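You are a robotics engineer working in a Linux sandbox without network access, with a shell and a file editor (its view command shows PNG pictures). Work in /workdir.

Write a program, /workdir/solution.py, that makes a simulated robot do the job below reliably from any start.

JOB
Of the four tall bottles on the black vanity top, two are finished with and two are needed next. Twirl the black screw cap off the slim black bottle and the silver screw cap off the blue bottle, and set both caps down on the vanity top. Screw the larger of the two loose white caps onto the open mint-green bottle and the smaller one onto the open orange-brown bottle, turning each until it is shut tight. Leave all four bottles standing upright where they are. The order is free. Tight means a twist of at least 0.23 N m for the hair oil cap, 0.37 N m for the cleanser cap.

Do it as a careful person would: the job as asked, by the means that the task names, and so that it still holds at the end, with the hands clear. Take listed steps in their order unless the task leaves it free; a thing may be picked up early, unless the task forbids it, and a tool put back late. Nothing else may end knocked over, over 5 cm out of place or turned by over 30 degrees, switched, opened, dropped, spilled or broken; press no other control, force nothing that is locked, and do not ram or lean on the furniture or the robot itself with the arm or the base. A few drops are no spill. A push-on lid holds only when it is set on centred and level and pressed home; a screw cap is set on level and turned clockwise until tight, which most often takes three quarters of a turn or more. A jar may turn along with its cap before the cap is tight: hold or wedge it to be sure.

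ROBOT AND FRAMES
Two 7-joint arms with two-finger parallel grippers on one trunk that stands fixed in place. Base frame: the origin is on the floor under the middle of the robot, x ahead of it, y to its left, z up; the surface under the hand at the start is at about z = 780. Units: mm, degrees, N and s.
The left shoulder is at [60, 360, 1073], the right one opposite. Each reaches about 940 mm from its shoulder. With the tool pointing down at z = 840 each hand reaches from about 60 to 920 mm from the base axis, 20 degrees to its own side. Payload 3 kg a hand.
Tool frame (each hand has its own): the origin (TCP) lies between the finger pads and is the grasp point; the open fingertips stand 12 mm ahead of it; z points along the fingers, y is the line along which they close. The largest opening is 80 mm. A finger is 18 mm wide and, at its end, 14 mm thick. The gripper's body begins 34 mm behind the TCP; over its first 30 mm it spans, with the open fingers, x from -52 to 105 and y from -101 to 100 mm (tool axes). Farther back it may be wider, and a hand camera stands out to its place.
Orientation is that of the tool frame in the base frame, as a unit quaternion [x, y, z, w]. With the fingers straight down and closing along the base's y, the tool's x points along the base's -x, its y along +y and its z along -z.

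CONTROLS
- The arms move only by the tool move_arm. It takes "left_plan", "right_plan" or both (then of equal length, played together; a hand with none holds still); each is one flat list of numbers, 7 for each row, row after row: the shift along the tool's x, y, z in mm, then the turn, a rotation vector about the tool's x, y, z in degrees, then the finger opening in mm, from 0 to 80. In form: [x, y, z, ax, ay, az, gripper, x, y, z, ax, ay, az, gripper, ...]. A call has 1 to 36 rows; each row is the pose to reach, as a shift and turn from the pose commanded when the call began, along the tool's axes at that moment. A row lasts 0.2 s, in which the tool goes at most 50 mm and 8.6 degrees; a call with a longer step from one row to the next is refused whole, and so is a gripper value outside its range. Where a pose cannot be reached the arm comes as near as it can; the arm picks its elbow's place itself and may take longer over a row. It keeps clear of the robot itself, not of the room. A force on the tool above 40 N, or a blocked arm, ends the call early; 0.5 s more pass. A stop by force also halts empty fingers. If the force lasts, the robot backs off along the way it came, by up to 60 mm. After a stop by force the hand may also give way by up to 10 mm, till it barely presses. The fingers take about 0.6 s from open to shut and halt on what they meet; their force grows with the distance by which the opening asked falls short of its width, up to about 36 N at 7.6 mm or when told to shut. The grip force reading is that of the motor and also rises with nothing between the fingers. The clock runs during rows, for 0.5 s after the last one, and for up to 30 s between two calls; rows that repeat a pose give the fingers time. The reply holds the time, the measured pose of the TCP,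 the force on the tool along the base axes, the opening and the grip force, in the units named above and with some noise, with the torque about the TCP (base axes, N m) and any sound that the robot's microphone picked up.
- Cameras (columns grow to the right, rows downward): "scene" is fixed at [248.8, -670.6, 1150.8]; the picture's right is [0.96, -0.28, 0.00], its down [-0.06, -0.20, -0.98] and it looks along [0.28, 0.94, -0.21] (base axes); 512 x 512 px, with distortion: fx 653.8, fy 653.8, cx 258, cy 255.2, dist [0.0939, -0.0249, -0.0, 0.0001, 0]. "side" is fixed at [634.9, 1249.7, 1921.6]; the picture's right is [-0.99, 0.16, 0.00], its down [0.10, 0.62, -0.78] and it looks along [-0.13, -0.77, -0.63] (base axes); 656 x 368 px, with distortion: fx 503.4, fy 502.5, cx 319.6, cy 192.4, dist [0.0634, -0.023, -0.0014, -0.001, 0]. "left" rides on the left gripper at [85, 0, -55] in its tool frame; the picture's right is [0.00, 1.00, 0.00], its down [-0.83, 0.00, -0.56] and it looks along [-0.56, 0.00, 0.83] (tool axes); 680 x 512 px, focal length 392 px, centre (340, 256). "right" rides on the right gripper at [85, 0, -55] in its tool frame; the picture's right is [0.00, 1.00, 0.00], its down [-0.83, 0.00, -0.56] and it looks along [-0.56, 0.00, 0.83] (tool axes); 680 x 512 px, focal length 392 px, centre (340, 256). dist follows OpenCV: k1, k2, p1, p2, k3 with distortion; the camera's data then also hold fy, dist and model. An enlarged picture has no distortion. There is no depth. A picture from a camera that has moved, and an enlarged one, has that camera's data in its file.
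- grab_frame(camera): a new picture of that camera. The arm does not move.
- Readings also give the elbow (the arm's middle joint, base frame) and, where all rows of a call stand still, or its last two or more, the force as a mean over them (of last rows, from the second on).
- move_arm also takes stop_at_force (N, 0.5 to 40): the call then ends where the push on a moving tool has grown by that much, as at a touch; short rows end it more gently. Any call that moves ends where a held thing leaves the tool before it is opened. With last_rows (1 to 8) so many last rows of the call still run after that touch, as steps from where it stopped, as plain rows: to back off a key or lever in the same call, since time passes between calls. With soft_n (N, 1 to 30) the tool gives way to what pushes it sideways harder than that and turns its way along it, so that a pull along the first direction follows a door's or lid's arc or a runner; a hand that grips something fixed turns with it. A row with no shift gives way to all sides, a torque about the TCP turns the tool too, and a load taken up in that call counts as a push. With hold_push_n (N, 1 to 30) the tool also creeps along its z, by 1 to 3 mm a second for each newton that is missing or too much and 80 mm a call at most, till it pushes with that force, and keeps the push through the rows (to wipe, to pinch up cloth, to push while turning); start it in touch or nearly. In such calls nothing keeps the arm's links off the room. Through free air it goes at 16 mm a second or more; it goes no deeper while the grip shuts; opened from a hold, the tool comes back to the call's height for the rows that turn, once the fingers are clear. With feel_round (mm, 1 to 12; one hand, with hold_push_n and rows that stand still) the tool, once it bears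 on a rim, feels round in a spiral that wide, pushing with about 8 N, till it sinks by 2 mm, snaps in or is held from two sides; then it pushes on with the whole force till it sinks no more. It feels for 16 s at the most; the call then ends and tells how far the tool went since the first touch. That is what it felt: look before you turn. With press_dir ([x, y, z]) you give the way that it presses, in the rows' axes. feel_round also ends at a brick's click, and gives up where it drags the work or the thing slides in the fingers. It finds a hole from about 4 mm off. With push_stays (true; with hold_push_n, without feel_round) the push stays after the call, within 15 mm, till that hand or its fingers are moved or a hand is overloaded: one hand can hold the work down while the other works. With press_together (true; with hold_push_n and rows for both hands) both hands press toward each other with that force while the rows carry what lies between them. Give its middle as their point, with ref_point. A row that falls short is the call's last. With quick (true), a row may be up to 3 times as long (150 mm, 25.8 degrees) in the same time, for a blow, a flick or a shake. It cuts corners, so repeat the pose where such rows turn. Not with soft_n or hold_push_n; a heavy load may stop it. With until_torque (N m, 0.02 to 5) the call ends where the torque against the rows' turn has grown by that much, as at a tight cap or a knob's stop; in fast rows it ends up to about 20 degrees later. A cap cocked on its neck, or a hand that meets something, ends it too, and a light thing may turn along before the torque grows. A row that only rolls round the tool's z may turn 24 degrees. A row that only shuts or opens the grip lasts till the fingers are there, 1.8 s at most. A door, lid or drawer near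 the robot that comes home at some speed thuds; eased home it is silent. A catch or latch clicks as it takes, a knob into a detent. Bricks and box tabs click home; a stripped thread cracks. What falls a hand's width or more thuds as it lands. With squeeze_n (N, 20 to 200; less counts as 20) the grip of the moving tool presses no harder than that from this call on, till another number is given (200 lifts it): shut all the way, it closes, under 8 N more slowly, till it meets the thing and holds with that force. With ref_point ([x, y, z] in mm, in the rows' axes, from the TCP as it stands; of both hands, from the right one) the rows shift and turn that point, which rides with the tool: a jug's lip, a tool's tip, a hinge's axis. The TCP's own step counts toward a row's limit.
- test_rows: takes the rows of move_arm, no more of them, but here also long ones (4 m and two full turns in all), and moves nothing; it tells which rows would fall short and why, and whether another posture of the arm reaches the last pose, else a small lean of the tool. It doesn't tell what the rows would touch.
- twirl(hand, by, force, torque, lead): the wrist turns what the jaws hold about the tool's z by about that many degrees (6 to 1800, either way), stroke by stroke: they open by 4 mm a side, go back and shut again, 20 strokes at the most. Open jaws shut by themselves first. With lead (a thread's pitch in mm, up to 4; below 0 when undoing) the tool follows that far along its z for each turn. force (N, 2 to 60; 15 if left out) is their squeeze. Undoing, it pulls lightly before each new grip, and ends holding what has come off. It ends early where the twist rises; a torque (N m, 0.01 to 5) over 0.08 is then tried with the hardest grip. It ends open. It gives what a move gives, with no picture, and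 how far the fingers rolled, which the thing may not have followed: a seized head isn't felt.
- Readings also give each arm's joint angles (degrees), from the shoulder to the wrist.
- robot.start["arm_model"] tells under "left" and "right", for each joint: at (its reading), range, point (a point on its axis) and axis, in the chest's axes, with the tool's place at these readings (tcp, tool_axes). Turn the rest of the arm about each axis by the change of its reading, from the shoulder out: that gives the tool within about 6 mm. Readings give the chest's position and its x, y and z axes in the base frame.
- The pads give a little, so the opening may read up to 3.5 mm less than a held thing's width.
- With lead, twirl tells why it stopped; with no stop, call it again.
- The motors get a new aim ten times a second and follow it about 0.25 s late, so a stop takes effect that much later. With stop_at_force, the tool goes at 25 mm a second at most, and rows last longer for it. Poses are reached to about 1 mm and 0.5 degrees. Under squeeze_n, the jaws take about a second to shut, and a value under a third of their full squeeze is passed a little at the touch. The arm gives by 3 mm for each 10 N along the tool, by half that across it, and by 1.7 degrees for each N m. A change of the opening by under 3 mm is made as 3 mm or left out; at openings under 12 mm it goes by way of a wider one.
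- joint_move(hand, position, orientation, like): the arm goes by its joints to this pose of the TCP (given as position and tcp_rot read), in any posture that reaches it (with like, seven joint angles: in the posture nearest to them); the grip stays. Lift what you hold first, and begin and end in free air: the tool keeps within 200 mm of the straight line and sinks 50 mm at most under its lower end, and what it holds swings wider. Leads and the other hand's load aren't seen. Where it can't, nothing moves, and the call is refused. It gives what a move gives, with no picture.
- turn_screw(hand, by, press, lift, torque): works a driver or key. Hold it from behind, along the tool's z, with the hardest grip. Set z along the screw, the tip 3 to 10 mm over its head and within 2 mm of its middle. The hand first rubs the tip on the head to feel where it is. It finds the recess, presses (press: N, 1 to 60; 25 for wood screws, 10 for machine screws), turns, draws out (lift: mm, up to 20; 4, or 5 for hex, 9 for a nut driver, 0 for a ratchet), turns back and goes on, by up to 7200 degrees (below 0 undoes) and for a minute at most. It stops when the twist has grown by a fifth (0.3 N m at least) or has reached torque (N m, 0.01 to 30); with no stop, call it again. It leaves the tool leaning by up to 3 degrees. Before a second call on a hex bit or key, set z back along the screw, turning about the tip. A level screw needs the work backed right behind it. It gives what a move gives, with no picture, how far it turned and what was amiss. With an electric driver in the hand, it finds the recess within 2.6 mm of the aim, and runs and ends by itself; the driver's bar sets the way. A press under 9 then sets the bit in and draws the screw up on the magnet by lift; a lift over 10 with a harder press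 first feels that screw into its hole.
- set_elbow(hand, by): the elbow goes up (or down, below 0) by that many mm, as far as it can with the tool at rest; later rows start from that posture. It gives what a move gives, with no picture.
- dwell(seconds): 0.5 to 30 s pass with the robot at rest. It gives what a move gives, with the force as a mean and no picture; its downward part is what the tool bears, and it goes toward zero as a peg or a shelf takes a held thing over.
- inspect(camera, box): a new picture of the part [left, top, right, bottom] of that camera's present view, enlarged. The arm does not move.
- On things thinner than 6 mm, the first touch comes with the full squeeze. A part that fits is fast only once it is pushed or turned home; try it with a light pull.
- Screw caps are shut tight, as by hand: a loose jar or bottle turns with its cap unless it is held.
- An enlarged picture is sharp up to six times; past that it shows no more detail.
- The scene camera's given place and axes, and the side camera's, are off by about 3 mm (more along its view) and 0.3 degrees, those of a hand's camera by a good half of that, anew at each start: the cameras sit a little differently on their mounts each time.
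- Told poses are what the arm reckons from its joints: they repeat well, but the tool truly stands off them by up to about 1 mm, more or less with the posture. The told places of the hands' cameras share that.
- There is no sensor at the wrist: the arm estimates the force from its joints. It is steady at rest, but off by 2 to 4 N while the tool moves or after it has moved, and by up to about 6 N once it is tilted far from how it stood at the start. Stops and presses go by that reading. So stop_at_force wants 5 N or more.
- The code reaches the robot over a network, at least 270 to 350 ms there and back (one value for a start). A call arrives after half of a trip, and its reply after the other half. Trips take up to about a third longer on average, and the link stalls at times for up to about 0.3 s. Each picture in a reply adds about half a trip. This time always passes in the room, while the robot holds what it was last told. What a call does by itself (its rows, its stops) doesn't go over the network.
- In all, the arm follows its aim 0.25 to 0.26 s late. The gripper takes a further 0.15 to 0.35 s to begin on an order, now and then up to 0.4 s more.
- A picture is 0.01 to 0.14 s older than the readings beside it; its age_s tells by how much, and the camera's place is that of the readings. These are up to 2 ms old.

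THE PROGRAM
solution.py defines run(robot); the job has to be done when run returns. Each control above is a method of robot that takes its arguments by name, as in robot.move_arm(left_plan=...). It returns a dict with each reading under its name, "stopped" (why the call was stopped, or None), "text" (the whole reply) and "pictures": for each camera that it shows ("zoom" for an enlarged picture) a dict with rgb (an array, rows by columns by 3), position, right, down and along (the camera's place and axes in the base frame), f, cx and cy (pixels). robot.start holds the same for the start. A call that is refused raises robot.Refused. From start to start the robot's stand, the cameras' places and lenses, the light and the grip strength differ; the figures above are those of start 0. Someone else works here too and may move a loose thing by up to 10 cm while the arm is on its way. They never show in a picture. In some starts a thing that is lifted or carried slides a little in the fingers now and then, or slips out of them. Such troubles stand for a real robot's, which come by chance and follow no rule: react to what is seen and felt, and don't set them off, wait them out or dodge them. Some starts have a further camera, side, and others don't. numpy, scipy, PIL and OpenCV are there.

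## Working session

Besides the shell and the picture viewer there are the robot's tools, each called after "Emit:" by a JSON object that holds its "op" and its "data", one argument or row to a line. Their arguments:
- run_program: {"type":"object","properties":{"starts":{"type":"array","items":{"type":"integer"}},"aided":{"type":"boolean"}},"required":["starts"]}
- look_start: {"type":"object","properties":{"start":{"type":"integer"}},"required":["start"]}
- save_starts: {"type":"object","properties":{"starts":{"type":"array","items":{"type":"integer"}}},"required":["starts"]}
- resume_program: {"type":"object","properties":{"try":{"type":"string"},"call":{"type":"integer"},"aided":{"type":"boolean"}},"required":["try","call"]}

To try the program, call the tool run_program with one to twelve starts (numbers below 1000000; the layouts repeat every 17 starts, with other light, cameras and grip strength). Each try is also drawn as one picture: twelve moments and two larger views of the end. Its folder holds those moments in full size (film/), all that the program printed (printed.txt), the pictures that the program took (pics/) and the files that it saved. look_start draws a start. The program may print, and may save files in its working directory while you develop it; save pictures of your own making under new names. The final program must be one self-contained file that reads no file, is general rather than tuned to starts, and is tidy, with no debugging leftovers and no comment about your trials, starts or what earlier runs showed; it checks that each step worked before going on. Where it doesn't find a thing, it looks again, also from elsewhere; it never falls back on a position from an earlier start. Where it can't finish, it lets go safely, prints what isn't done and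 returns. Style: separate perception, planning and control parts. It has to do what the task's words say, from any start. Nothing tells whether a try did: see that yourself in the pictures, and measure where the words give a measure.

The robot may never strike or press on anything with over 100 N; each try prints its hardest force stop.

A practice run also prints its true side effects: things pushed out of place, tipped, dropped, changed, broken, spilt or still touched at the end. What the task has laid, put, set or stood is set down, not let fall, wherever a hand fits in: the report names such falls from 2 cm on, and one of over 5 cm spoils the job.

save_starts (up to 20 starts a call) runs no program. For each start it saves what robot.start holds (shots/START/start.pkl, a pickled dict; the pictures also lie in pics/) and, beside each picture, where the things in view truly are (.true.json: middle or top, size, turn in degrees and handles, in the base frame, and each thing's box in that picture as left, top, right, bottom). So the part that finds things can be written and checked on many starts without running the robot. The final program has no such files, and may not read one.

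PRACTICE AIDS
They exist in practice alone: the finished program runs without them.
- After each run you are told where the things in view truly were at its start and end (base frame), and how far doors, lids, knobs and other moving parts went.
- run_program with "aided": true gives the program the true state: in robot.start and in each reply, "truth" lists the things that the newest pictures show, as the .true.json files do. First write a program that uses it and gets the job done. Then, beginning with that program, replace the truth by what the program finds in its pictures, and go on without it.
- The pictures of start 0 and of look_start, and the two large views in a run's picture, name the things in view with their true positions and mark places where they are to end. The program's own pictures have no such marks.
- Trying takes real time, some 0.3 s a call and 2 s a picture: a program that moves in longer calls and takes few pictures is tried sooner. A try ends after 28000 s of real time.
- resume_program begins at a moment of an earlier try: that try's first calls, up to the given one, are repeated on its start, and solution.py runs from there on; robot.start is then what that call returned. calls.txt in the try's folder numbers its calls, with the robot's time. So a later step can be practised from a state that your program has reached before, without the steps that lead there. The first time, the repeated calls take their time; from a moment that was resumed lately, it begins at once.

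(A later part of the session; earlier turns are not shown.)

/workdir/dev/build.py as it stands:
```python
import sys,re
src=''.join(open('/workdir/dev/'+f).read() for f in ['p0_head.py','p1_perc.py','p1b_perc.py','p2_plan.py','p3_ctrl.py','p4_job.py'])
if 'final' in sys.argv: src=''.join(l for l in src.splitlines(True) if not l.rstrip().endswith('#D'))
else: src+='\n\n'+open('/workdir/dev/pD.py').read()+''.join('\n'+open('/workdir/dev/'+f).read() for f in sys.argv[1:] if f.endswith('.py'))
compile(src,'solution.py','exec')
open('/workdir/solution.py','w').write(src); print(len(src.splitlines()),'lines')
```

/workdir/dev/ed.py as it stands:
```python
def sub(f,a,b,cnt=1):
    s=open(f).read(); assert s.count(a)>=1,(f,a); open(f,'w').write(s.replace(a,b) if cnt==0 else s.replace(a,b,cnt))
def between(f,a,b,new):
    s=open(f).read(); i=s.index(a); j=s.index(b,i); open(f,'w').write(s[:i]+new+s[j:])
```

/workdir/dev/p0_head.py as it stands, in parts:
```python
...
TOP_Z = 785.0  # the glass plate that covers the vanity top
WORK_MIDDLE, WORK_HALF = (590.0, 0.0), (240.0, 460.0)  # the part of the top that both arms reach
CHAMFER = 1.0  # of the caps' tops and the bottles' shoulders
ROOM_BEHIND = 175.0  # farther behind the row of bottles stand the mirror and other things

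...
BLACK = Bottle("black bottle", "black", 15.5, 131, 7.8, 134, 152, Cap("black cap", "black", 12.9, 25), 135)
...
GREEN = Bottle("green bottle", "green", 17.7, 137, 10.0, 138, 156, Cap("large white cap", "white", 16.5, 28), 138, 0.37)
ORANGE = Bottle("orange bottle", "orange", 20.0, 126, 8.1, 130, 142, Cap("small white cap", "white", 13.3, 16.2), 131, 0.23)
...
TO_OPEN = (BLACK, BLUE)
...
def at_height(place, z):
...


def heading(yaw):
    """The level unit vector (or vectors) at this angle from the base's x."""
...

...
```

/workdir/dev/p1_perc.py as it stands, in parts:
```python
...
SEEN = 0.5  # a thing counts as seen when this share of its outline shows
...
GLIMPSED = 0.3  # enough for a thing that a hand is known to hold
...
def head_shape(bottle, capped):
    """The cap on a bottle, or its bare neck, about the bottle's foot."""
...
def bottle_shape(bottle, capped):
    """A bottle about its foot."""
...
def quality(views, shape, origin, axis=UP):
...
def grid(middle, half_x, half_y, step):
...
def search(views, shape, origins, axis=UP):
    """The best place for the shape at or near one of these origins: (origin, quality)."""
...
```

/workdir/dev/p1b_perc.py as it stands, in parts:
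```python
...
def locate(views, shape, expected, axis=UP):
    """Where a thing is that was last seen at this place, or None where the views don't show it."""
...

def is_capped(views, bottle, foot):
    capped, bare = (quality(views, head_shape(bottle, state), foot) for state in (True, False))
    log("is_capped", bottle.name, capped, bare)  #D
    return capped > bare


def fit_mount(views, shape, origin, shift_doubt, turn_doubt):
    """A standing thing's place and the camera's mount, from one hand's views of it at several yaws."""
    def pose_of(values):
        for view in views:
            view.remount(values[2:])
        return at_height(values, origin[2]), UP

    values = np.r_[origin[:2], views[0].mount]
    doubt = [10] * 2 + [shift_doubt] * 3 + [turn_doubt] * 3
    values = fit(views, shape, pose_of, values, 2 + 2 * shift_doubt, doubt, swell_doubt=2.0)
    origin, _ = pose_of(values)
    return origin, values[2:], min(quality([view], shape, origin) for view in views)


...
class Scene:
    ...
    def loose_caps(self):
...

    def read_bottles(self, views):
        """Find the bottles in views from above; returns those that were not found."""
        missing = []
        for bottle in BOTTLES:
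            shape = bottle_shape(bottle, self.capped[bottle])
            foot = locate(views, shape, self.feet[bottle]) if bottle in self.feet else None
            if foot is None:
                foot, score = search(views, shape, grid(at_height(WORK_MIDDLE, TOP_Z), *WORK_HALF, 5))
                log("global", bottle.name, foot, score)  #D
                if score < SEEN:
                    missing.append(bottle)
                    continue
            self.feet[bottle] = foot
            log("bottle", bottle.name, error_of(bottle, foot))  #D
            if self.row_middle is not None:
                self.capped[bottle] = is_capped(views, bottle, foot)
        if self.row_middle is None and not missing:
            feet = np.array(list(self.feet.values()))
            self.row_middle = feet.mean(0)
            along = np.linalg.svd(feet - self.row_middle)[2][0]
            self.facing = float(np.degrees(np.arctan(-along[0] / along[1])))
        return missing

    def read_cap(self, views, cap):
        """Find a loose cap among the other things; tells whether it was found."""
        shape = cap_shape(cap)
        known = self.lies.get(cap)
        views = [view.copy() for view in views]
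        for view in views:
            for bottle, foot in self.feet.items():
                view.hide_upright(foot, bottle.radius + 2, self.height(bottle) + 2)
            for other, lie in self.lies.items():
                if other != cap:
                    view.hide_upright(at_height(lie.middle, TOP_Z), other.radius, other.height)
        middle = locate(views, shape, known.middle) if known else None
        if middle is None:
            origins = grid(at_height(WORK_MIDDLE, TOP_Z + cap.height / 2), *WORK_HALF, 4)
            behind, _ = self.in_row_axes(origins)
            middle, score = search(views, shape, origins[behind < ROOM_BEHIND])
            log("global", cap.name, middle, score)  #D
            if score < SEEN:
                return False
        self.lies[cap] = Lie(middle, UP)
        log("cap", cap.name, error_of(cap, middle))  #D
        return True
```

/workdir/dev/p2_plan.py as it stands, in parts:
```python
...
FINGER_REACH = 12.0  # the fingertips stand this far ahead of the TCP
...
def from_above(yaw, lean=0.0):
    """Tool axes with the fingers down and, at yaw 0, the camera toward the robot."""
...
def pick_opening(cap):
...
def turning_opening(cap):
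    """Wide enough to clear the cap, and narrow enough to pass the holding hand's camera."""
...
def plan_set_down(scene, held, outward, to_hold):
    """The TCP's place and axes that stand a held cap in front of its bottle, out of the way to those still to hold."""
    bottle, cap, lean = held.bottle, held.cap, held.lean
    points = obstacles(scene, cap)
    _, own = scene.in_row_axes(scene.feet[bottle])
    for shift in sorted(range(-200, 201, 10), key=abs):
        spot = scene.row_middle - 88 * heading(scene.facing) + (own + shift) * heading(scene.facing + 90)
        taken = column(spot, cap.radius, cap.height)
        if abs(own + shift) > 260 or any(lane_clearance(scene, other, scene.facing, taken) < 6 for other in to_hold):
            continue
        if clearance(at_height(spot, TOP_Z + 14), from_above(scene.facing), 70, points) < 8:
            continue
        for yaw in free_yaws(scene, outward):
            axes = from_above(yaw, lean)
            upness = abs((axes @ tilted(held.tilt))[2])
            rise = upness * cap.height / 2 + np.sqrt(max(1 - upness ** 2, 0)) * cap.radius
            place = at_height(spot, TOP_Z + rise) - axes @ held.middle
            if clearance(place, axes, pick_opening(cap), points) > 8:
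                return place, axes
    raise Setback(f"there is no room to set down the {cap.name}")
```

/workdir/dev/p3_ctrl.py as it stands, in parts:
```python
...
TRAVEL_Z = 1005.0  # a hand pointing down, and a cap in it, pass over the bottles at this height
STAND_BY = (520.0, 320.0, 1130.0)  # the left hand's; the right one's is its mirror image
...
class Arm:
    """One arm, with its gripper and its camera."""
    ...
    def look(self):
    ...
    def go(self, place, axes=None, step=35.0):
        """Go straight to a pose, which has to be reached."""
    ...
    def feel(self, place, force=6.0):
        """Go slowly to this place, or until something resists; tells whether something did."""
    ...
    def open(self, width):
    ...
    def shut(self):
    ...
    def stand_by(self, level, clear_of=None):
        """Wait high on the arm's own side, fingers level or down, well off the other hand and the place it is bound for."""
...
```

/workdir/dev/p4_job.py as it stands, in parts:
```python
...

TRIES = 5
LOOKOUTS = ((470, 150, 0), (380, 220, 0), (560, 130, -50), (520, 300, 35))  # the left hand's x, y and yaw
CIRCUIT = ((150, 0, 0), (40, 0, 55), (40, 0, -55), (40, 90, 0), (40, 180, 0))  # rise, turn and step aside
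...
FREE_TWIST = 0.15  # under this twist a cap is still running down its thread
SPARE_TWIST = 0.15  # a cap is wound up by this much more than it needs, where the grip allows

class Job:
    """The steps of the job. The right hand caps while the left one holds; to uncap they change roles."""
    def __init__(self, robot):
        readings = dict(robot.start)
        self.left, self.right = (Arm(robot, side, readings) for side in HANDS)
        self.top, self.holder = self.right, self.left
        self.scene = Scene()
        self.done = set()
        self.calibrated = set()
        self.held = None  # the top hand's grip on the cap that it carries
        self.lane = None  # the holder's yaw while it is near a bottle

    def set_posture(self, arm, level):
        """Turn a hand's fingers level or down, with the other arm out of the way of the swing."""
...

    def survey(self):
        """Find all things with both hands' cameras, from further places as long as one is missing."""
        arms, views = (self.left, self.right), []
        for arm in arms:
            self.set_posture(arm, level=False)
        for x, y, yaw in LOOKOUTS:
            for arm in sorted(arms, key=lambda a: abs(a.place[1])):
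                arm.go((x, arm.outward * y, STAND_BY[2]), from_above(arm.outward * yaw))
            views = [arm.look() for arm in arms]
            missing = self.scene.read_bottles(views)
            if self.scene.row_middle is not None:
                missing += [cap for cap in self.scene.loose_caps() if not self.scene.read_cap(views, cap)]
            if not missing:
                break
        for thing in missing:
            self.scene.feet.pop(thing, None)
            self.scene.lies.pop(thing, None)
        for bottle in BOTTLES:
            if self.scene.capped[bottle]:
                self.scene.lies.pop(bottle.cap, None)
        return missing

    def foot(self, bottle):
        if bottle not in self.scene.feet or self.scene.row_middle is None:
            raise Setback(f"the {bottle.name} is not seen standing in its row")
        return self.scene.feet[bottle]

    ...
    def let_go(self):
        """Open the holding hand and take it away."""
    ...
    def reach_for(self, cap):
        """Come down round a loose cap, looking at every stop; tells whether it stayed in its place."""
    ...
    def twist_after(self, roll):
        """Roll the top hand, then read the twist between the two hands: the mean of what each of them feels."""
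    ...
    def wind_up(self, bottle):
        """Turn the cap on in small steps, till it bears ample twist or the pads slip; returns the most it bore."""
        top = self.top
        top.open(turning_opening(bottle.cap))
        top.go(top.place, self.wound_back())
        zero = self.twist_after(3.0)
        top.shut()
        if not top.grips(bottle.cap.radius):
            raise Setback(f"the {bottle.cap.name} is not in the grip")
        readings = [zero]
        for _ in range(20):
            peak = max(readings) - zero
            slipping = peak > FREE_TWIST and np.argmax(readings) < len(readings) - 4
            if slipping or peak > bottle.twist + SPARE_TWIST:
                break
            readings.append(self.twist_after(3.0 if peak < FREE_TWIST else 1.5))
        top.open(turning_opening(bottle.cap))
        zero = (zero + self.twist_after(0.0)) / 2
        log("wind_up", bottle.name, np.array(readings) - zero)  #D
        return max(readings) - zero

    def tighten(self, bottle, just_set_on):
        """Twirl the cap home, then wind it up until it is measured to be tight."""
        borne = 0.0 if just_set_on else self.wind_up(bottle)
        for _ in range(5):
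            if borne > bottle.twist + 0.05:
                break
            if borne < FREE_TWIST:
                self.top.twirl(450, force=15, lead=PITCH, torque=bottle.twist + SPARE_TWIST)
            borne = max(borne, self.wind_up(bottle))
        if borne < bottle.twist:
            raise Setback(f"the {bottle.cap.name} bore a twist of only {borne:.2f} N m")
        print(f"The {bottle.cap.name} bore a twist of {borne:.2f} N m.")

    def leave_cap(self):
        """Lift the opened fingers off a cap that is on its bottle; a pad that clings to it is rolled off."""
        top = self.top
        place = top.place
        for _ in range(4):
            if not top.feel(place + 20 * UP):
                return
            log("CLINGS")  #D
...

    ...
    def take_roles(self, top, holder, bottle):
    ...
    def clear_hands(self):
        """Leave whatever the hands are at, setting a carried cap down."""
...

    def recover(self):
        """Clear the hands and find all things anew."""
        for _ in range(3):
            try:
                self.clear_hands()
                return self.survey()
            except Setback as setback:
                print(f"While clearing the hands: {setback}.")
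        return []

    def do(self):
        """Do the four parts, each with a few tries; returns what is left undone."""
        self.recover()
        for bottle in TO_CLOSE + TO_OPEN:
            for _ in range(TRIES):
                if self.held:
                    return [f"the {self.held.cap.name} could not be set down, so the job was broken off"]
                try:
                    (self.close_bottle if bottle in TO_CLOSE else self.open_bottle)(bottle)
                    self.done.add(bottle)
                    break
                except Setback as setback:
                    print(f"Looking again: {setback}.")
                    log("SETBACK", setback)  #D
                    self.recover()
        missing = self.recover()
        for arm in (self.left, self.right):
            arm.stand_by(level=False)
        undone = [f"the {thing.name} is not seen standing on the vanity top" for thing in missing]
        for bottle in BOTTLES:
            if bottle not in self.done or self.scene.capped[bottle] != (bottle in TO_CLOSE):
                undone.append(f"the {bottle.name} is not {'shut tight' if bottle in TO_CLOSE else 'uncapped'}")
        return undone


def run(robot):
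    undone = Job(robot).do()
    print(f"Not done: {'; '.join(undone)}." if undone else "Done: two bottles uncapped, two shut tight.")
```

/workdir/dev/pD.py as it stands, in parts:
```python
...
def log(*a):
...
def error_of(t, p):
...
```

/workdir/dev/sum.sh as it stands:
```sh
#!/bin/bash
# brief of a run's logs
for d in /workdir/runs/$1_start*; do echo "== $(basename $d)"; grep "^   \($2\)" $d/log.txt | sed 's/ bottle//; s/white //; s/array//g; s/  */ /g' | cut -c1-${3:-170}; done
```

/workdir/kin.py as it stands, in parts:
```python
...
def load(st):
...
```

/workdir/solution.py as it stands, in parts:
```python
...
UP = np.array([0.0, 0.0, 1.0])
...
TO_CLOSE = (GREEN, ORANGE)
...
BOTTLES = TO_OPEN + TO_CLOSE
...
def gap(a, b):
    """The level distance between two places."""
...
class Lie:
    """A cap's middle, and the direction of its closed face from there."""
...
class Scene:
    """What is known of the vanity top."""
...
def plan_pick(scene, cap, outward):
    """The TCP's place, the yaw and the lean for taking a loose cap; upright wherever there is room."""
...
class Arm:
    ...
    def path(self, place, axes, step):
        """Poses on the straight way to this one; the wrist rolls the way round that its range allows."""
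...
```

```bash
cd /workdir/dev; cat > e7.py <<'EOF'
from ed import *
P,J='p1b_perc.py','p4_job.py'
between(J,'        readings = [zero]\n','        top.open(turning_opening(bottle.cap))\n        zero = (','''        readings, wound = [zero], 0.0
        while len(readings) < 40 and wound < WIND_ARC and max(readings) - zero < bottle.twist + SPARE_TWIST:
            free = max(readings) - zero < FREE_TWIST
            readings.append(self.twist_after(3.0 if free else 1.5))
            wound += 0.0 if free else 1.5
''')
sub(J,'''SPARE_TWIST = 0.15 ''','''WIND_ARC = 27.0  # slipping pads bite harder and softer by turns; over this arc they bite their hardest
SPARE_TWIST = 0.15 ''')
sub(J,'''        for _ in range(5):
            if borne > bottle.twist + 0.05:''','''        for _ in range(4):
            if borne > bottle.twist + SPARE_TWIST / 2:''')
between(P,'def is_capped','def fit_mount','''def is_capped(views, bottle, foot, believed):
    """Whether a bottle has its cap on: as believed, unless the views clearly show otherwise."""
    same, other = (quality(views, head_shape(bottle, state), foot) for state in (believed, not believed))
    log("is_capped", bottle.name, believed, same, other)  #D
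    return believed != (other > max(same + 0.2, GLIMPSED))


''')
sub(P,'is_capped(views, bottle, foot)\n','is_capped(views, bottle, foot, self.capped[bottle])\n')
EOF
python3 e7.py; python3 build.py; cd ..;  dev/sum.sh 021 'in_hand\|seat \|felt\|sight\|calibrate' 150 | cut -c1-130; for s in 11 12 13 14 15 16; do grep -c "reach_for.*look" runs/021_start$s/log.txt; done
```

```text
1301 lines
== 021_start11
 calibrate left [ 0.98 0.12 1.43 -0.02 0.09 -0.11] 0.71 None
 calibrate right [ 0.56 -0.03 -2.9 -0.1 0.07 0.04] 0.72 None
 in_hand large cap [ 0.47 0.21 11.2 -1.07] 0.73 [ 0.47 0.21 11.2 -1.07] 0.73 None
 sight green [ 0.31 -0.39 -75.5 ] [-0.03 -0.08 -0.03 0. -0. 0. ] 0.5 None
 seat large cap -0.11 [ 0.5 0. 26.1] 15.1 [-0.9 0.9 0.7]
 in_hand small cap [ 0.99 -0.08 4.63 -0.53] 0.66 [ 0.99 -0.08 4.63 -0.53] 0.66 None
 sight orange [ -0.21 -0.24 -65.3 ] [-0.18 -0.04 -0.09 0. -0. 0. ] 0.6 None
 seat small cap 0.11 [ 0.98 0. 14.1 ] 8.4 [-2.5 -1.3 5.8]
 sight black [ 0.05 -0.13 -75.2 ] [ 0.16 0.02 0.1 0. 0. -0. ] 0.74 None
 in_hand black cap [ 1.1 0.11 8.75 -0.67] 0.78 [ 1.1 0.11 8.75 -0.67] 0.78 None
 sight blue [ -0.15 -0.82 -61.3 ] [ 0.11 0.07 0.1 0. 0. -0. ] 0.79 None
 in_hand silver cap [ 0.57 -0.1 10.72 -1.05] 0.78 [ 0.57 -0.1 10.72 -1.05] 0.78 None
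== 021_start12
 calibrate left [ 0.14 1.09 -2.77 -0.09 0.05 -0.05] 0.71 None
 calibrate right [-1.03 -1.18 1.61 -0.03 0.11 0. ] 0.68 None
 in_hand large cap [ 0.33 0.3 10.42 -1. ] 0.63 [ 0.33 0.3 10.42 -1. ] 0.63 None
 sight green [ -0.69 -0.77 -75.2 ] [-0.07 -0.25 -0.06 0. -0. 0. ] 0.45 None
 seat large cap 0.0 [ 0.33 -0. 26.1 ] 15.4 [ 0.9 0.6 -0.9]
 in_hand small cap [ 1.02 -0.44 4.41 -0.82] 0.72 [ 1.02 -0.44 4.41 -0.82] 0.72 None
 sight orange [ 0.22 -0.1 -63.6 ] [-0.05 0.07 -0.01 -0. -0. -0. ] 0.57 None
 seat small cap -0.12 [ 1.04 -0. 13.7 ] 8.4 [1.1 0.9 1.7]
 sight black [ -0.23 0.97 -75.5 ] [ 0.32 0.05 0.24 -0. 0. -0. ] 0.76 None
 in_hand black cap [-0.05 0.12 9.65 -0.72] 0.71 [-0.05 0.12 9.65 -0.72] 0.71 None
 sight blue [ -0.54 0.82 -60.8 ] [ 0.17 0.08 0.18 0. 0. -0. ] 0.79 None
 in_hand silver cap [ 0.57 -0.63 11.39 -0.44] 0.85 [ 0.57 -0.63 11.39 -0.44] 0.85 None
== 021_start13
 calibrate left [-1.18 -0.69 -0.18 0.05 0.06 -0.08] 0.68 None
 calibrate right [-0.41 0.84 -3.05 0.04 0.08 -0.03] 0.68 None
 in_hand large cap [ 0.17 -0.15 10.94 -1.18] 0.69 [ 0.17 -0.15 10.94 -1.18] 0.69 None
 sight green [ -0.06 0.52 -75.5 ] [-0.18 0.02 -0.13 0. -0. -0. ] 0.48 None
 seat large cap -0.0 [ 0.17 0. 25.7 ] 13.0 [ 0.9 -1. 0.1]
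 in_hand small cap [ 1.14 -0.1 4.84 -0.85] 0.7 [ 1.14 -0.1 4.84 -0.85] 0.7 None
 sight orange [ -0.26 0.23 -65.1 ] [-0.01 0.05 0.01 -0. -0. -0. ] 0.57 None
 seat small cap -0.35 [ 1.19 -0. 14.2 ] 8.5 [0.7 0.3 0.3]
 sight black [ 0.84 0.31 -74.9 ] [ 0.16 0.4 0.09 -0. 0. -0. ] 0.74 None
 in_hand black cap [ 0.25 0.06 10.6 -1.42] 0.77 [ 0.25 0.06 10.6 -1.42] 0.77 None
 sight blue [ 0.65 0.14 -60.7 ] [ 0.12 0.24 0.13 -0. 0. -0. ] 0.74 None
 in_hand silver cap [ 0.54 -0.24 12.44 -1.21] 0.75 [ 0.54 -0.24 12.44 -1.21] 0.75 None
== 021_start14
 calibrate left [ 1.28 1.08 0.06 0.05 0.09 -0.11] 0.74 None
 calibrate right [-1.15 0.13 -0.64 -0.06 0.11 0.02] 0.72 None
 in_hand large cap [-0.03 -0.05 11.17 -1.01] 0.69 [-0.03 -0.05 11.17 -1.01] 0.69 None
 sight green [ -0.85 -0.27 -75.4 ] [-0.02 -0.06 -0.02 0. -0. 0. ] 0.46 None
 seat large cap -0.23 [ 0.02 -0. 25.6 ] 14.9 [1.2 0. 1.6]
 sight green [ -0.31 0.08 -74.5 ] [ 0.26 -0.03 0.24 0. 0. 0. ] 0.43 None
 in_hand small cap [ 0.5 -0.29 5.27 -0.81] 0.68 [ 0.5 -0.29 5.27 -0.81] 0.68 None
 sight orange [ -0.18 0.14 -63.6 ] [ 0.06 -0.11 0.09 0. -0. 0. ] 0.56 None
 seat small cap -0.11 [ 0.52 -0. 14.6 ] 8.1 [ 0. -0.8 2.4]
 sight black [ -0.77 -0.23 -74.7 ] [ 0.12 0.13 0.03 -0. 0. -0. ] 0.76 None
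 in_hand black cap [ 0.72 -0.21 9.78 -0.93] 0.83 [ 0.72 -0.21 9.78 -0.93] 0.83 None
 sight blue [ -1.69 -0.41 -60.4 ] [ 0.14 0.04 0.14 0. 0. -0. ] 0.8 None
 in_hand silver cap [ 0.28 -0.08 10.64 -0.19] 0.77 [ 0.28 -0.08 10.64 -0.19] 0.77 None
== 021_start15
 calibrate left [-0.43 -1.28 2.72 -0.14 0.02 0.07] 0.72 None
 calibrate right [-1.3 -1.2 -0.67 -0.06 0.05 0.06] 0.76 None
 in_hand large cap [ 0.62 -0.19 10.7 -1.07] 0.7 [ 0.62 -0.19 10.7 -1.07] 0.7 None
 sight green [ 1.12 -0.26 -76.4 ] [ 0. -0.09 -0.02 0. 0. 0. ] 0.49 None
 seat large cap -0.23 [ 0.67 -0. 25.5 ] 15.1 [-0.3 -0.9 1.1]
 in_hand small cap [ 1.15 0.41 4.49 -0.59] 0.6 [ 1.15 0.41 4.49 -0.59] 0.6 None
 sight orange [ 1.36 -0.68 -64.5 ] [ 0.11 -0.05 0.16 0. 0. 0. ] 0.58 None
 seat small cap 0.13 [ 1.13 -0. 14.1 ] 8.3 [-2.1 -2.5 -0.1]
 sight black [ -0.53 0.48 -75.4 ] [ 0.29 0.05 0.18 0. 0. -0. ] 0.79 None
 in_hand black cap [ 0.33 0.33 10.49 -1.7 ] 0.71 [ 0.33 0.33 10.49 -1.7 ] 0.71 None
 sight blue [ -1.07 0.22 -61.2 ] [ 0.19 -0.06 0.16 0. 0. 0. ] 0.82 None
 in_hand silver cap [-0.1 -0.31 12.44 -0.39] 0.8 [-0.1 -0.31 12.44 -0.39] 0.8 None
== 021_start16
 calibrate left [-0.19 -1.11 0.92 -0.08 0.06 0.04] 0.71 None
 calibrate right [ 0.06 0.95 -0.96 -0.05 0.08 -0.1 ] 0.75 None
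 in_hand large cap [ 0.29 0.55 11.84 -0.84] 0.69 [ 0.29 0.55 11.84 -0.84] 0.69 None
 sight green [ -0.26 0.68 -75.2 ] [ 0.03 -0.16 0.01 0. 0. 0. ] 0.49 None
 seat large cap -0.11 [ 0.32 -0. 26.6 ] 15.1 [0.2 0.8 0.2]
 in_hand small cap [ 2.09 0.14 5.73 -0.28] 0.73 [ 2.09 0.14 5.73 -0.28] 0.73 None
 sight orange [ -0.53 0.79 -64.6 ] [-0.06 -0.01 0. -0. -0. 0. ] 0.6 None
 seat small cap 0.22 [ 2.06 0. 14.9 ] 8.09 [1.7 0. 0.5]
 sight black [ -0.78 -0.43 -75.1 ] [ 0.22 0.28 0.12 -0. 0. -0. ] 0.79 None
 in_hand black cap [ 0.04 -0.29 9.36 -0.88] 0.84 [ 0.04 -0.29 9.36 -0.88] 0.84 None
 sight blue [ -1.18 -0.19 -61.4 ] [ 0.2 0.31 0.21 -0. 0. -0. ] 0.8 None
 in_hand silver cap [-0.1 -0.18 10.93 -0.75] 0.77 [-0.1 -0.18 10.93 -0.75] 0.77 None
8
8
8
8
8
8
```

View /workdir/runs/021_start13/pics/252_left.png

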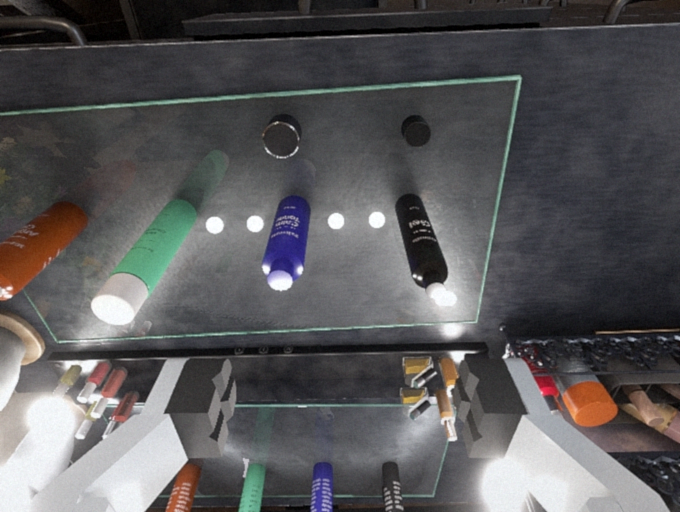

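```bash
cd /workdir/dev; cat > t8.py <<'EOF'
import sys,os; os.chdir('/tmp'); sys.path.insert(0,'/workdir')
from solution import *
s=Scene(); s.row_middle=np.array([600,0,785.]); s.facing=0
for b,y in zip(BOTTLES,(195,65,-65,-195)): s.feet[b]=np.array([600,y,785.])
for b in TO_CLOSE:
    print(b.name)
    for dx in range(100,-61,-10):
        row=''
        for dy in range(100,-101,-10):
            for c in TO_CLOSE: s.lies[c.cap]=Lie(s.feet[c]+(-90,0,c.cap.height/2),UP)
            p=s.lies[b.cap].middle+(dx,dy,0); 
            if np.hypot(dx,dy)>100: row+='  '; continue
            if min([gap(p,f)-o.radius for o,f in s.feet.items()]+[gap(p,l.middle)-c.radius for c,l in s.lies.items() if c!=b.cap])<b.cap.radius+3: row+=' #'; continue
            s.lies[b.cap]=Lie(p,UP)
            try: l=plan_pick(s,b.cap,-1)[2]; row+=' '+{0:'.',-20:'a',30:'b',45:'c'}.get(l,'d')
            except Setback: row+=' X'
        print('%4d'%dx,row)
EOF
python3 t8.py
```

```text
green bottle
 100                      #                    
  90              X # # # # # # # X            
  80          X X X # # # # # # # X X X        
  70        X X X X # # # # # # # X X X X      
  60      X X X X X X # # # # # X X X X X X    
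  50      X c c X X X X X X X X X X X X X X    
  40    X X b b c X X X X X X X X X c X X X X  
  30    c c b b c c c a a a a X c c c b b X X  
  20    a a a a a a a a a a a a a a a a a b b  
  10    . . . . . . . . . . . . . . . . b c c  
   0  . . . . . . . . . . . . . . . . . c b . #
 -10    . . . . . . . . . . . . . . . . . . .  
 -20    . . . . . . . . . . . . . . . . . . .  
 -30    . . . . . . . . . . . . . . . . . . .  
 -40    . . . . . . . . . . . . . . . . . . .  
 -50      . . . . . . . . . . . . . . . . .    
 -60      . . . . . . . . . . . . . . . . .    
orange bottle
 100                      #                    
  90              X # # # # # # # X            
  80          X X X # # # # # # # X X X        
  70        X X X X # # # # # # # X X a a      
  60      X X X X X X # # # # # X X X a a .    
  50      X X X X X X X X X X X X X a a . .    
  40    X X X X X X X X X X X X X a a . . . .  
  30    X X X X c X X X X X X a a a . . . . .  
  20    X X X X a a a a a a a a a . . . . . .  
  10    X X X c . . . . . . . . . . . . . . .  
   0  # X X X c . . . . . . . . . . . . . . . .
 -10    . . b a . . . . . . . . . . . . . . .  
 -20    . . . . . . . . . . . . . . . . . . .  
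 -30    . . . . . . . . . . . . . . . . . . .  
 -40    . . . . . . . . . . . . . . . . . . .  
 -50      . . . . . . . . . . . . . . . . .    
 -60      . . . . . . . . . . . . . . . . .    
```

```bash
cd /workdir/runs; for d in 002_start0 003_start0 004_start0 005_start0 006_start1 006_start2; do echo "== $d $(ls $d | tr '\n' ' ')"; grep -n -i "slip\|lost\|left the\|leaves\|thud" $d/printed.txt | cut -c1-260 | head -3; done; grep -n "squeeze" ../dev/base.py ../dev/e[1-5].py | cut -c1-160 | head
```

```text
== 002_start0 calls.txt film.png printed.txt solution.py 
== 003_start0 calls.txt film.png printed.txt solution.py 
== 004_start0 calls.txt film.png printed.txt solution.py 
21:# 11 move_arm {} stopped: stopped in row 5 (right hand): the held thing left the tool; the commanded pose is now the measured one pics [] t 22.9
== 005_start0 calls.txt film.png printed.txt solution.py 
== 006_start1 calls.txt film.png labels.jsonl printed.txt solution.py 
28:# 19 move_arm {} stopped: stopped in row 4 (right hand): the held thing left the tool; the commanded pose is now the measured one pics [] t 29.7
30:!! lost stopped in row 4 (right hand): the held thing left the tool; the commanded pose is now the measured one [ 514.4 -140.3  873.7]
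== 006_start2 calls.txt film.png labels.jsonl printed.txt solution.py 
../dev/e2.py:11:        b.grip('right',0,squeeze_n=20)
../dev/e2.py:12:        b.grip('right',0,squeeze_n=200)
../dev/e3.py:27:        b.grip('left',0,squeeze_n=20)
../dev/e3.py:28:        b.grip('left',0,squeeze_n=200)
../dev/e4.py:12:    turn(0,8,squeeze_n=200)
../dev/e5.py:30:        b.grip(h,0,rows=8,squeeze_n=200)
```

```bash
cd /workdir/runs; sed -n 15,28p 004_start0/printed.txt | cut -c1-240; echo; sed -n 24,34p 006_start1/printed.txt | cut -c1-260; echo; grep -n "lift\|rise\|squeeze" 006_start1/solution.py | cut -c1-200 | head; head -30 005_start0/calls.txt | tr '\n' ';'; grep -n "squeeze" 005_start0/solution.py 005_start0/printed.txt| cut -c1-200 | head -5
```

```text
# 7 grab_frame {'camera': 'right'} stopped: None pics ['right'] t None
# 8 move_arm {'stop_at_force': 10} stopped: None pics [] t 18.7
   right [492.3, 9.0, 803.9] z [ 0.  0. -1.] x [-1.   -0.09 -0.  ] F [1.3, -1.1, 0.3] T [0.15, -0.01, 0.01] o 60.0 0.1 q [ 29.  30.  10. 122. -11.  29.  43.]
# 9 grab_frame {'camera': 'right'} stopped: None pics ['right'] t None
# 10 move_arm {} stopped: None pics [] t 21.2
   right [492.4, 8.9, 803.8] z [ 0.  0. -1.] x [-1.   -0.09 -0.  ] F [1.3, -1.2, 0.3] T [0.16, -0.01, -0.01] o 33.0 35.9 q [ 29.  30.  10. 122. -11.  29.  43.]
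# 11 move_arm {} stopped: stopped in row 5 (right hand): the held thing left the tool; the commanded pose is now the measured one pics [] t 22.9
   right [492.0, 8.1, 943.9] z [ 0.01  0.01 -1.  ] x [-1.   -0.09 -0.01] F [0.5, -1.5, 1.0] T [0.11, -0.21, 0.06] o 0.0 28.0 q [ 27.  13.  14. 123.  -4.  44.  38.]
# 12 move_arm {} stopped: None pics [] t 24.5
   right [580.9, 19.1, 1009.8] z [ 0.   -0.01 -1.  ] x [-1.   -0.09  0.  ] F [0.4, -1.3, -0.3] T [-0.04, -0.05, -0.1] o 0.0 27.7 q [ 25.  20.  12. 101.  -5.  60.  34.]
# 13 grab_frame {'camera': 'right'} stopped: None pics ['right'] t None
      T cleanser bottle [581.0, 19.0, 863.0] yaw -85.0 tilt 0 [785.0, 941.0]
      T cleanser cap [493.0, -13.0, 799.0] yaw -84.0 tilt 0 [785.0, 813.0]
# 14 move_arm {} stopped: None pics [] t 27.0

   right [514.7, -140.6, 804.0] z [-0. -0. -1.] x [-1.    0.09  0.  ] F [-2.3, 1.6, 1.4] T [-0.09, -0.18, 0.0] o 59.9 0.0 q [ 11.  23.  13. 135. -13.  23.  40.]
# 17 move_arm {} stopped: None pics [] t 27.6
   right [514.7, -140.6, 804.0] z [-0. -0. -1.] x [-1.    0.09  0.  ] F [-2.2, 1.6, 1.3] T [-0.09, -0.18, 0.0] o 32.9 31.4 q [ 11.  23.  13. 135. -13.  23.  40.]
!! inhand gripped cleanser cap [-0.34 -0.35  5.  ] tilt 0 o 32.9 at [515.0, -141.0, 799.0]
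# 19 move_arm {} stopped: stopped in row 4 (right hand): the held thing left the tool; the commanded pose is now the measured one pics [] t 29.7
   right [514.4, -140.3, 873.7] z [-0. -0. -1.] x [-1.    0.09 -0.  ] F [-1.8, -1.9, -1.3] T [0.23, -0.16, -0.06] o 0.0 24.0 q [  8.  12.  17. 137.  -7.  32.  36.]
!! lost stopped in row 4 (right hand): the held thing left the tool; the commanded pose is now the measured one [ 514.4 -140.3  873.7]
!! inhand lifted cleanser cap [ 0.43  0.41 74.7 ] tilt 0 o 0.0 at [514.0, -140.0, 799.0]
# 21 move_arm {} stopped: None pics [] t 32.5
   right [499.8, -140.6, 1079.9] z [ 0.01 -0.   -1.  ] x [-1.    0.08 -0.01] F [-0.6, 0.6, -0.4] T [0.06, 0.04, 0.03] o 59.7 0.0 q [  8. -11.  18. 129.   4.  61.  29.]
!! fell {'name': 'cleanser cap', 'centre': [514.0, -140.0, 799.0], 'size': [33.0, 33.0, 28.0], 'yaw': -94.0, 'tilt': 0, 'foot_top_z': [785.0, 813.0]}

112:        b.grip(h,0,rows=8,squeeze_n=200)
136:            inhand('right',cap,'lifted')
160:        r=b.go('left',b.pose('left')[0]+25*Z,step=8); inhand('left',cap,'lifted'); see('right','open:'+bot)
1 1.3 s move_arm;2 5.8 s move_arm;3 8.3 s move_arm;4 10.3 s move_arm;5 12.8 s move_arm;6 14.4 s move_arm;7 14.7 s grab_frame;8 18.7 s move_arm;9 19.1 s grab_frame;10 21.2 s move_arm;11 22.9 s move_arm;12 24.5 s move_arm;13 24.8 s grab_frame;14 27.0 s move_arm;15 29.1 s move_arm;16 31.5 s move_arm;17 34.8 s move_arm;18 35.8 s move_arm;19 37.4 s move_arm;20 37.7 s grab_frame;21 38.2 s grab_frame;22 41.1 s move_arm;23 41.4 s grab_frame;24 41.8 s grab_frame;25 44.3 s twirl;26 44.6 s grab_frame;27 45.1 s grab_frame;28 46.9 s move_arm;29 48.5 s move_arm;30 49.8 s move_arm;005_start0/solution.py:94:    turn(0,8,squeeze_n=200)
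```

```bash
cd /workdir/dev; cat > e8.py <<'EOF'
from ed import *
P,J,L='p1b_perc.py','p4_job.py','p2_plan.py'
sub(J,'TRIES = 5\n','ROUNDS, TRIES = 3, 2  # a part that fails its tries is taken up again after the others\n')
between(J,'    def recover(self)','def run(robot)','''    def recover(self):
        """Clear the hands and find all things anew."""
        for _ in range(3):
            try:
                self.clear_hands()
                self.survey()
                return
            except Setback as setback:
                print(f"While clearing the hands: {setback}.")

    def attempt(self, bottle):
        """Try one part of the job; after a setback, get ready for another try."""
        try:
            (self.close_bottle if bottle in TO_CLOSE else self.open_bottle)(bottle)
            self.done.add(bottle)
        except Setback as setback:
            print(f"Looking again: {setback}.")
            log("SETBACK", setback)  #D
            self.recover()

    def retire(self):
        """Take both hands away; a cap that found no place is first lowered till it rests on something."""
        top = self.top
        try:
            if self.held:
                top.go(at_height(self.scene.front_spot(0), TRAVEL_Z), from_above(self.scene.facing))
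                top.feel(at_height(top.place, TOP_Z + FINGER_REACH))
                top.open(pick_opening(self.held.cap))
                top.rise()
            self.let_go()
            top.stand_by(top.level)
        except Setback as setback:
            print(f"While taking the hands away: {setback}.")

    def do(self):
        """Do the four parts and see that they hold; returns what is left undone."""
        self.recover()
        for _ in range(ROUNDS):
            for bottle in TO_CLOSE + TO_OPEN:
                for _ in range(TRIES):
                    if bottle not in self.done and not self.held:
                        self.attempt(bottle)
            self.recover()
            self.done = {bottle for bottle in self.done if self.scene.capped[bottle] == (bottle in TO_CLOSE)}
            if len(self.done) == len(BOTTLES):
                break
        self.retire()
        undone = [f"the {bottle.name} is not shut tight" for bottle in TO_CLOSE if bottle not in self.done]
        undone += [f"the {bottle.cap.name} is not off and set down" for bottle in TO_OPEN if bottle not in self.done]
        return undone + [f"the {thing.name} is not seen standing on the vanity top" for thing in self.missing]


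''')
sub(J,'''        self.calibrated = set()
''','''        self.missing = []  # what the last survey did not find
        self.calibrated = set()
''')
between(J,'    def survey(self)','    def foot(self','''    def survey(self):
        """Find all things with both hands' cameras, from further places as long as one is missing."""
        arms, scene = (self.left, self.right), self.scene
        for arm in arms:
            self.set_posture(arm, level=False)
        found = set()
        for x, y, yaw in LOOKOUTS:
            for arm in sorted(arms, key=lambda a: abs(a.place[1])):
                arm.go((x, arm.outward * y, STAND_BY[2]), from_above(arm.outward * yaw))
            self.missing = scene.read([arm.look() for arm in arms], found)
            if not self.missing:
                return
        scene.forget(self.missing)

''')
between(P,'    def read_bottles','    def read_cap','''    def front_spot(self, aside):
        """A place on the line in front of the bottles where loose caps stand."""
        return self.row_middle - ROOM_IN_FRONT * heading(self.facing) + aside * heading(self.facing + 90)

    def forget(self, things):
        for thing in things:
            self.feet.pop(thing, None)
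            self.lies.pop(thing, None)

    def read(self, views, found):
        """Add what these views from above show to the set of things found; returns those still missing."""
        found.update([bottle for bottle in BOTTLES if bottle not in found and self.read_bottle(views, bottle)])
        self.forget([bottle.cap for bottle in BOTTLES if self.capped[bottle]])
        if self.row_middle is None and len(self.feet) == len(BOTTLES):
            feet = np.array(list(self.feet.values()))
            self.row_middle = feet.mean(0)
            along = np.linalg.svd(feet - self.row_middle)[2][0]
            self.facing = float(np.degrees(np.arctan(-along[0] / along[1])))
        if self.row_middle is not None:
            found.update([cap for cap in self.loose_caps() if cap not in found and self.read_cap(views, cap)])
        return [thing for thing in (*BOTTLES, *self.loose_caps()) if thing not in found]

    def read_bottle(self, views, bottle):
        """Find a bottle, and see whether its cap is on; tells whether it was found."""
        shape = bottle_shape(bottle, self.capped[bottle])
        foot = locate(views, shape, self.feet[bottle]) if bottle in self.feet else None
        if foot is None:
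            foot, score = search(views, shape, grid(at_height(WORK_MIDDLE, TOP_Z), *WORK_HALF, 5))
            log("global", bottle.name, foot, score)  #D
            if score < SEEN:
                return False
        if bottle in self.feet:
            self.capped[bottle] = is_capped(views, bottle, foot, self.capped[bottle])
        self.feet[bottle] = foot
        log("bottle", bottle.name, error_of(bottle, foot))  #D
        return True

''')
sub(L,'scene.row_middle - 88 * heading(scene.facing) + (own + shift) * heading(scene.facing + 90)','scene.front_spot(own + shift)')
sub('p0_head.py','ROOM_BEHIND =','ROOM_IN_FRONT = 88.0  # a cap this far in front of the row of bottles still stands well on the plate\nROOM_BEHIND =')
EOF
python3 e8.py
cat > x5.py <<'EOF'
def run(robot):
    job = Job(robot); job.recover(); s = job.scene
    job.take_roles(job.right, job.left, GREEN); top = job.top
    k = int(abs(robot.start['left_position'][0]) * 10) % 2
    moves = [((25, 0), (20, 10)), ((35, 60), (-20, -90))][k]; print('case', moves)
    for b, (dx, dy) in zip(TO_CLOSE, moves):
        cap = b.cap; old = s.lies[cap]
        s.lies[cap] = Lie(old.middle + dx * heading(s.facing) + dy * heading(s.facing + 90), UP)
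        place, yaw, lean = plan_pick(s, cap, -1); ax = from_above(yaw, lean); print(cap.name, yaw, lean, place)
        s.lies[cap] = old; top.width = pick_opening(cap); job.holder.stand_by(True, clear_of=place)
        top.go(at_height(old.middle, 1020), ax); top.go(at_height(old.middle, place[2]), step=20); top.shut(); top.go(top.place + 6 * UP); top.go(place + 6 * UP, step=10); top.go(place); top.open(pick_opening(cap)); top.rise()
    real = job.recover
    def skip(): job.recover = real
    job.recover = skip
    rise, count = Arm.rise, {}
    def slipping(self):
        h = job.held
        if h and h.bottle in (ORANGE, BLACK) and h.cap not in count and abs(h.lean) < 5:
            count[h.cap] = 1; self.go(self.place + (40 if h.bottle == ORANGE else 5) * UP); self.open(45); self.shut(); print('SLIP', h.cap.name)
        rise(self)
    Arm.rise = slipping
    print(job.do())
EOF
python3 build.py x5.py; python3 - <<'EOF'
import pickle
for s in range(8): print(s,int(abs(pickle.load(open(f'/workdir/shots/{s}/start.pkl','rb'))['left_position'][0])*10)%2,end='; ')
EOF
```

```text
1349 lines
0 1; 1 0; 2 0; 3 1; 4 0; 5 1; 6 0; 7 1; 
```

Emit:
{"op": "run_program", "data": {
  "starts": [2,3],
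  "aided": true
}}

```text
start 2: the program ran to its end; ended at 1092 s after 517 calls; force stops 0; side effects: none; picture: runs/023_start2/film.png
truly, at the start (base frame, mm): styling gel bottle middle [615.0, 113.0, 861.0], turned -97.0 degrees; toner bottle middle [600.0, -16.0, 851.0], turned -97.0 degrees; cleanser bottle middle [585.0, -146.0, 863.0], turned -97.0 degrees; hair oil bottle middle [570.0, -275.0, 856.0], turned -97.0 degrees; styling gel cap middle [615.0, 113.0, 932.0], turned -97.0 degrees; toner cap middle [600.0, -16.0, 914.0], turned -97.0 degrees; trinket box middle [891.0, 274.0, 996.0], turned -97.0 degrees; serum cap middle [853.0, 256.0, 906.0], turned -97.0 degrees; cuticle oil cap middle [867.0, 152.0, 864.0], turned -97.0 degrees; brush holder middle [892.0, 288.0, 1183.0], turned -97.0 degrees; buffing brush middle [856.0, 289.0, 1224.0], turned -97.0 degrees; rose hair clip middle [743.0, -634.0, 1163.0], turned -140.0 degrees; powder brush middle [876.0, 255.0, 1232.0], turned -97.0 degrees; rose hair clip middle [775.0, -604.0, 1259.0], turned -140.0 degrees; lily hair clip middle [827.0, -568.0, 1105.0], turned -140.0 degrees; blush brush middle [903.0, 273.0, 1228.0], turned -97.0 degrees
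truly, at the end (base frame, mm): styling gel bottle middle [613.0, 112.0, 861.0], turned -94.0 degrees; toner bottle middle [600.0, -17.0, 851.0], turned -97.0 degrees; cleanser bottle middle [585.0, -144.0, 863.0], turned -97.0 degrees; hair oil bottle middle [570.0, -274.0, 856.0], turned -97.0 degrees; hair oil cap middle [570.0, -274.0, 924.0], turned 146.0 degrees; cleanser cap middle [585.0, -144.0, 937.0], turned 149.0 degrees; buffing brush middle [856.0, 289.0, 1224.0], turned -97.0 degrees; potted succulent middle [742.0, -480.0, 880.0], turned -97.0 degrees; brush holder middle [892.0, 288.0, 1183.0], turned -97.0 degrees; rose hair clip middle [743.0, -634.0, 1163.0], turned -140.0 degrees; powder brush middle [876.0, 255.0, 1232.0], turned -97.0 degrees; styling gel cap middle [527.0, 120.0, 797.0], turned 20.0 degrees; lily hair clip middle [827.0, -568.0, 1105.0], turned -140.0 degrees; lily hair clip middle [708.0, -668.0, 1095.0], turned -140.0 degrees; rose hair clip middle [775.0, -604.0, 1259.0], turned -140.0 degrees; cherry lip oil cap middle [800.0, -343.0, 848.0], turned -97.0 degrees
truly, parts that move: claw clip jaw turns from 0 (shut) to 38 (open) degrees: -0 at the start, -0 to -0 on the way, -0 at the end; mirror power key slides from 0 (shut) to 2 (open) mm: -0 at the start, -0 to -0 on the way, -0 at the end; mirror dimmer key slides from 0 (shut) to 2 (open) mm: -0 at the start, -0 to -0 on the way, -0 at the end; mirror colour key slides from 0 (shut) to 2 (open) mm: -0 at the start, -0 to -0 on the way, -0 at the end; claw clip jaw turns from 0 (shut) to 38 (open) degrees: -0 at the start, -0 to -0 on the way, -0 at the end; claw clip jaw turns from 0 (shut) to 38 (open) degrees: -0 at the start, -0 to -0 on the way, -0 at the end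; wide vanity drawer slides from 0 (shut) to 281 (open) mm: 24 at the start, 24 to 24 on the way, 24 at the end; contour palette lid turns from 0 (shut) to 130 (open) degrees: -0 at the start, -0 to -0 on the way, -0 at the end
case ((25, 0), (20, 10))
large white cap -6.6383468352619515 -20 [ 519.85 -139.93  811.  ]
small white cap -6.6383468352619515 -20 [ 501.04 -257.55  801.35]
MOVED 54 cleanser cap [495.0, -136.0, 799.0] [520.0, -140.0, 799.0] 0
MOVED 54 hair oil cap [480.0, -265.0, 793.0] [501.0, -258.0, 793.0] 0
MOVED 72 cleanser cap [520.0, -140.0, 799.0] [497.0, -135.0, 799.0] 0
The large white cap bore a twist of 0.62 N m.
Looking again: the small white cap does not stay in one place.
Looking again: the small white cap does not stay in one place.
SLIP black cap
Looking again: the black cap is no longer in the grip.
Looking again: the top of the black bottle is not seen over the holding hand.
Looking again: the small white cap is no longer where it was.
Looking again: the small white cap is no longer where it was.
MOVED 429 hair oil cap [501.0, -258.0, 793.0] [481.0, -264.0, 793.0] 0
SLIP small white cap
Looking again: the small white cap is no longer in the grip.
The small white cap bore a twist of 0.40 N m.
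[]

start 3: the program ran to its end; ended at 1031 s after 529 calls; force stops 0; side effects: none; picture: runs/023_start3/film.png
truly, at the start (base frame, mm): styling gel bottle middle [596.0, 167.0, 861.0], turned -96.0 degrees; toner bottle middle [583.0, 38.0, 851.0], turned -96.0 degrees; cleanser bottle middle [569.0, -92.0, 863.0], turned -96.0 degrees; hair oil bottle middle [556.0, -221.0, 856.0], turned -96.0 degrees; styling gel cap middle [596.0, 167.0, 932.0], turned -96.0 degrees; trinket box lid middle [870.0, 331.0, 1029.0], turned to -0.0 degrees (shut 0.0, open 95.0); brow pencil cap middle [865.0, 374.0, 1063.0], turned -96.0 degrees; trinket box middle [870.0, 331.0, 996.0], turned -96.0 degrees; toner cap middle [583.0, 38.0, 914.0], turned -96.0 degrees; serum cap middle [833.0, 313.0, 906.0], turned -96.0 degrees; brow pencil middle [868.0, 404.0, 1021.0], turned -96.0 degrees; rose hair clip middle [733.0, -578.0, 1163.0], turned -139.0 degrees; lily hair clip middle [699.0, -613.0, 1095.0], turned -139.0 degrees; pencil tub middle [880.0, 427.0, 1007.0], turned -96.0 degrees; night cream cap middle [842.0, 362.0, 891.0], turned -96.0 degrees; cuticle oil cap middle [848.0, 209.0, 864.0], turned -96.0 degrees
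truly, at the end (base frame, mm): styling gel bottle middle [596.0, 168.0, 861.0], turned -95.0 degrees; toner bottle middle [583.0, 38.0, 851.0], turned -96.0 degrees; cleanser bottle middle [569.0, -92.0, 863.0], turned -96.0 degrees; hair oil bottle middle [556.0, -221.0, 856.0], turned -96.0 degrees; hair oil cap middle [556.0, -221.0, 935.0], turned -103.0 degrees; cleanser cap middle [569.0, -92.0, 937.0], turned 108.0 degrees; rose hair clip middle [733.0, -578.0, 1163.0], turned -139.0 degrees; potted succulent middle [731.0, -425.0, 880.0], turned -96.0 degrees; lily hair clip middle [699.0, -613.0, 1095.0], turned -139.0 degrees; mini claw clip middle [774.0, -555.0, 1118.0], turned -139.0 degrees; mini claw clip middle [739.0, -585.0, 1088.0], turned -139.0 degrees; lily hair clip middle [726.0, -593.0, 1042.0], turned -139.0 degrees; lily hair clip middle [816.0, -511.0, 1105.0], turned -139.0 degrees; rose hair clip middle [766.0, -547.0, 1259.0], turned -139.0 degrees; mini claw clip middle [775.0, -556.0, 1050.0], turned -139.0 degrees; claw clip jaw middle [768.0, -555.0, 1020.0], turned to -0.0 degrees (shut 0.0, open 38.0)
truly, parts that move: trinket box lid turns from 0 (shut) to 95 (open) degrees: -0 at the start, -0 to -0 on the way, -0 at the end; claw clip jaw turns from 0 (shut) to 38 (open) degrees: -0 at the start, -0 to -0 on the way, -0 at the end; mirror power key slides from 0 (shut) to 2 (open) mm: -0 at the start, -0 to -0 on the way, -0 at the end; mirror dimmer key slides from 0 (shut) to 2 (open) mm: -0 at the start, -0 to -0 on the way, -0 at the end; mirror colour key slides from 0 (shut) to 2 (open) mm: -0 at the start, -0 to -0 on the way, -0 at the end; wide vanity drawer slides from 0 (shut) to 281 (open) mm: 24 at the start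, 24 to 24 on the way, 24 at the end; contour palette lid turns from 0 (shut) to 130 (open) degrees: -0 at the start, -0 to -0 on the way, -0 at the end; end vanity drawer slides from 0 (shut) to 281 (open) mm: 0 at the start, 0 to 0 on the way, 0 at the end
case ((35, 60), (-20, -90))
large white cap 174.10526689882514 30 [523.07 -28.42 811.  ]
small white cap -5.894733101174855 0 [ 438.8  -302.47  799.2 ]
MOVED 57 cleanser cap [480.0, -83.0, 799.0] [522.0, -28.0, 799.0] 0
MOVED 57 hair oil cap [466.0, -213.0, 793.0] [439.0, -301.0, 793.0] 0
MOVED 76 cleanser cap [522.0, -28.0, 799.0] [484.0, -83.0, 799.0] 0
The large white cap bore a twist of 0.55 N m.
SLIP small white cap
Looking again: the small white cap is no longer in the grip.
MOVED 153 hair oil cap [439.0, -301.0, 793.0] [389.0, -252.0, 788.0] 180
Looking again: the small white cap does not stay in one place.
SLIP black cap
Looking again: the black cap is no longer in the grip.
Looking again: the small white cap does not stay in one place.
Looking again: the small white cap did not go onto the neck.
Looking again: the right arm was stopped: stopped in row 6 (right hand): the held thing left the tool; the commanded pose is now the measured one.
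Looking again: there is no room to take the small white cap.
['the orange bottle is not shut tight']
```

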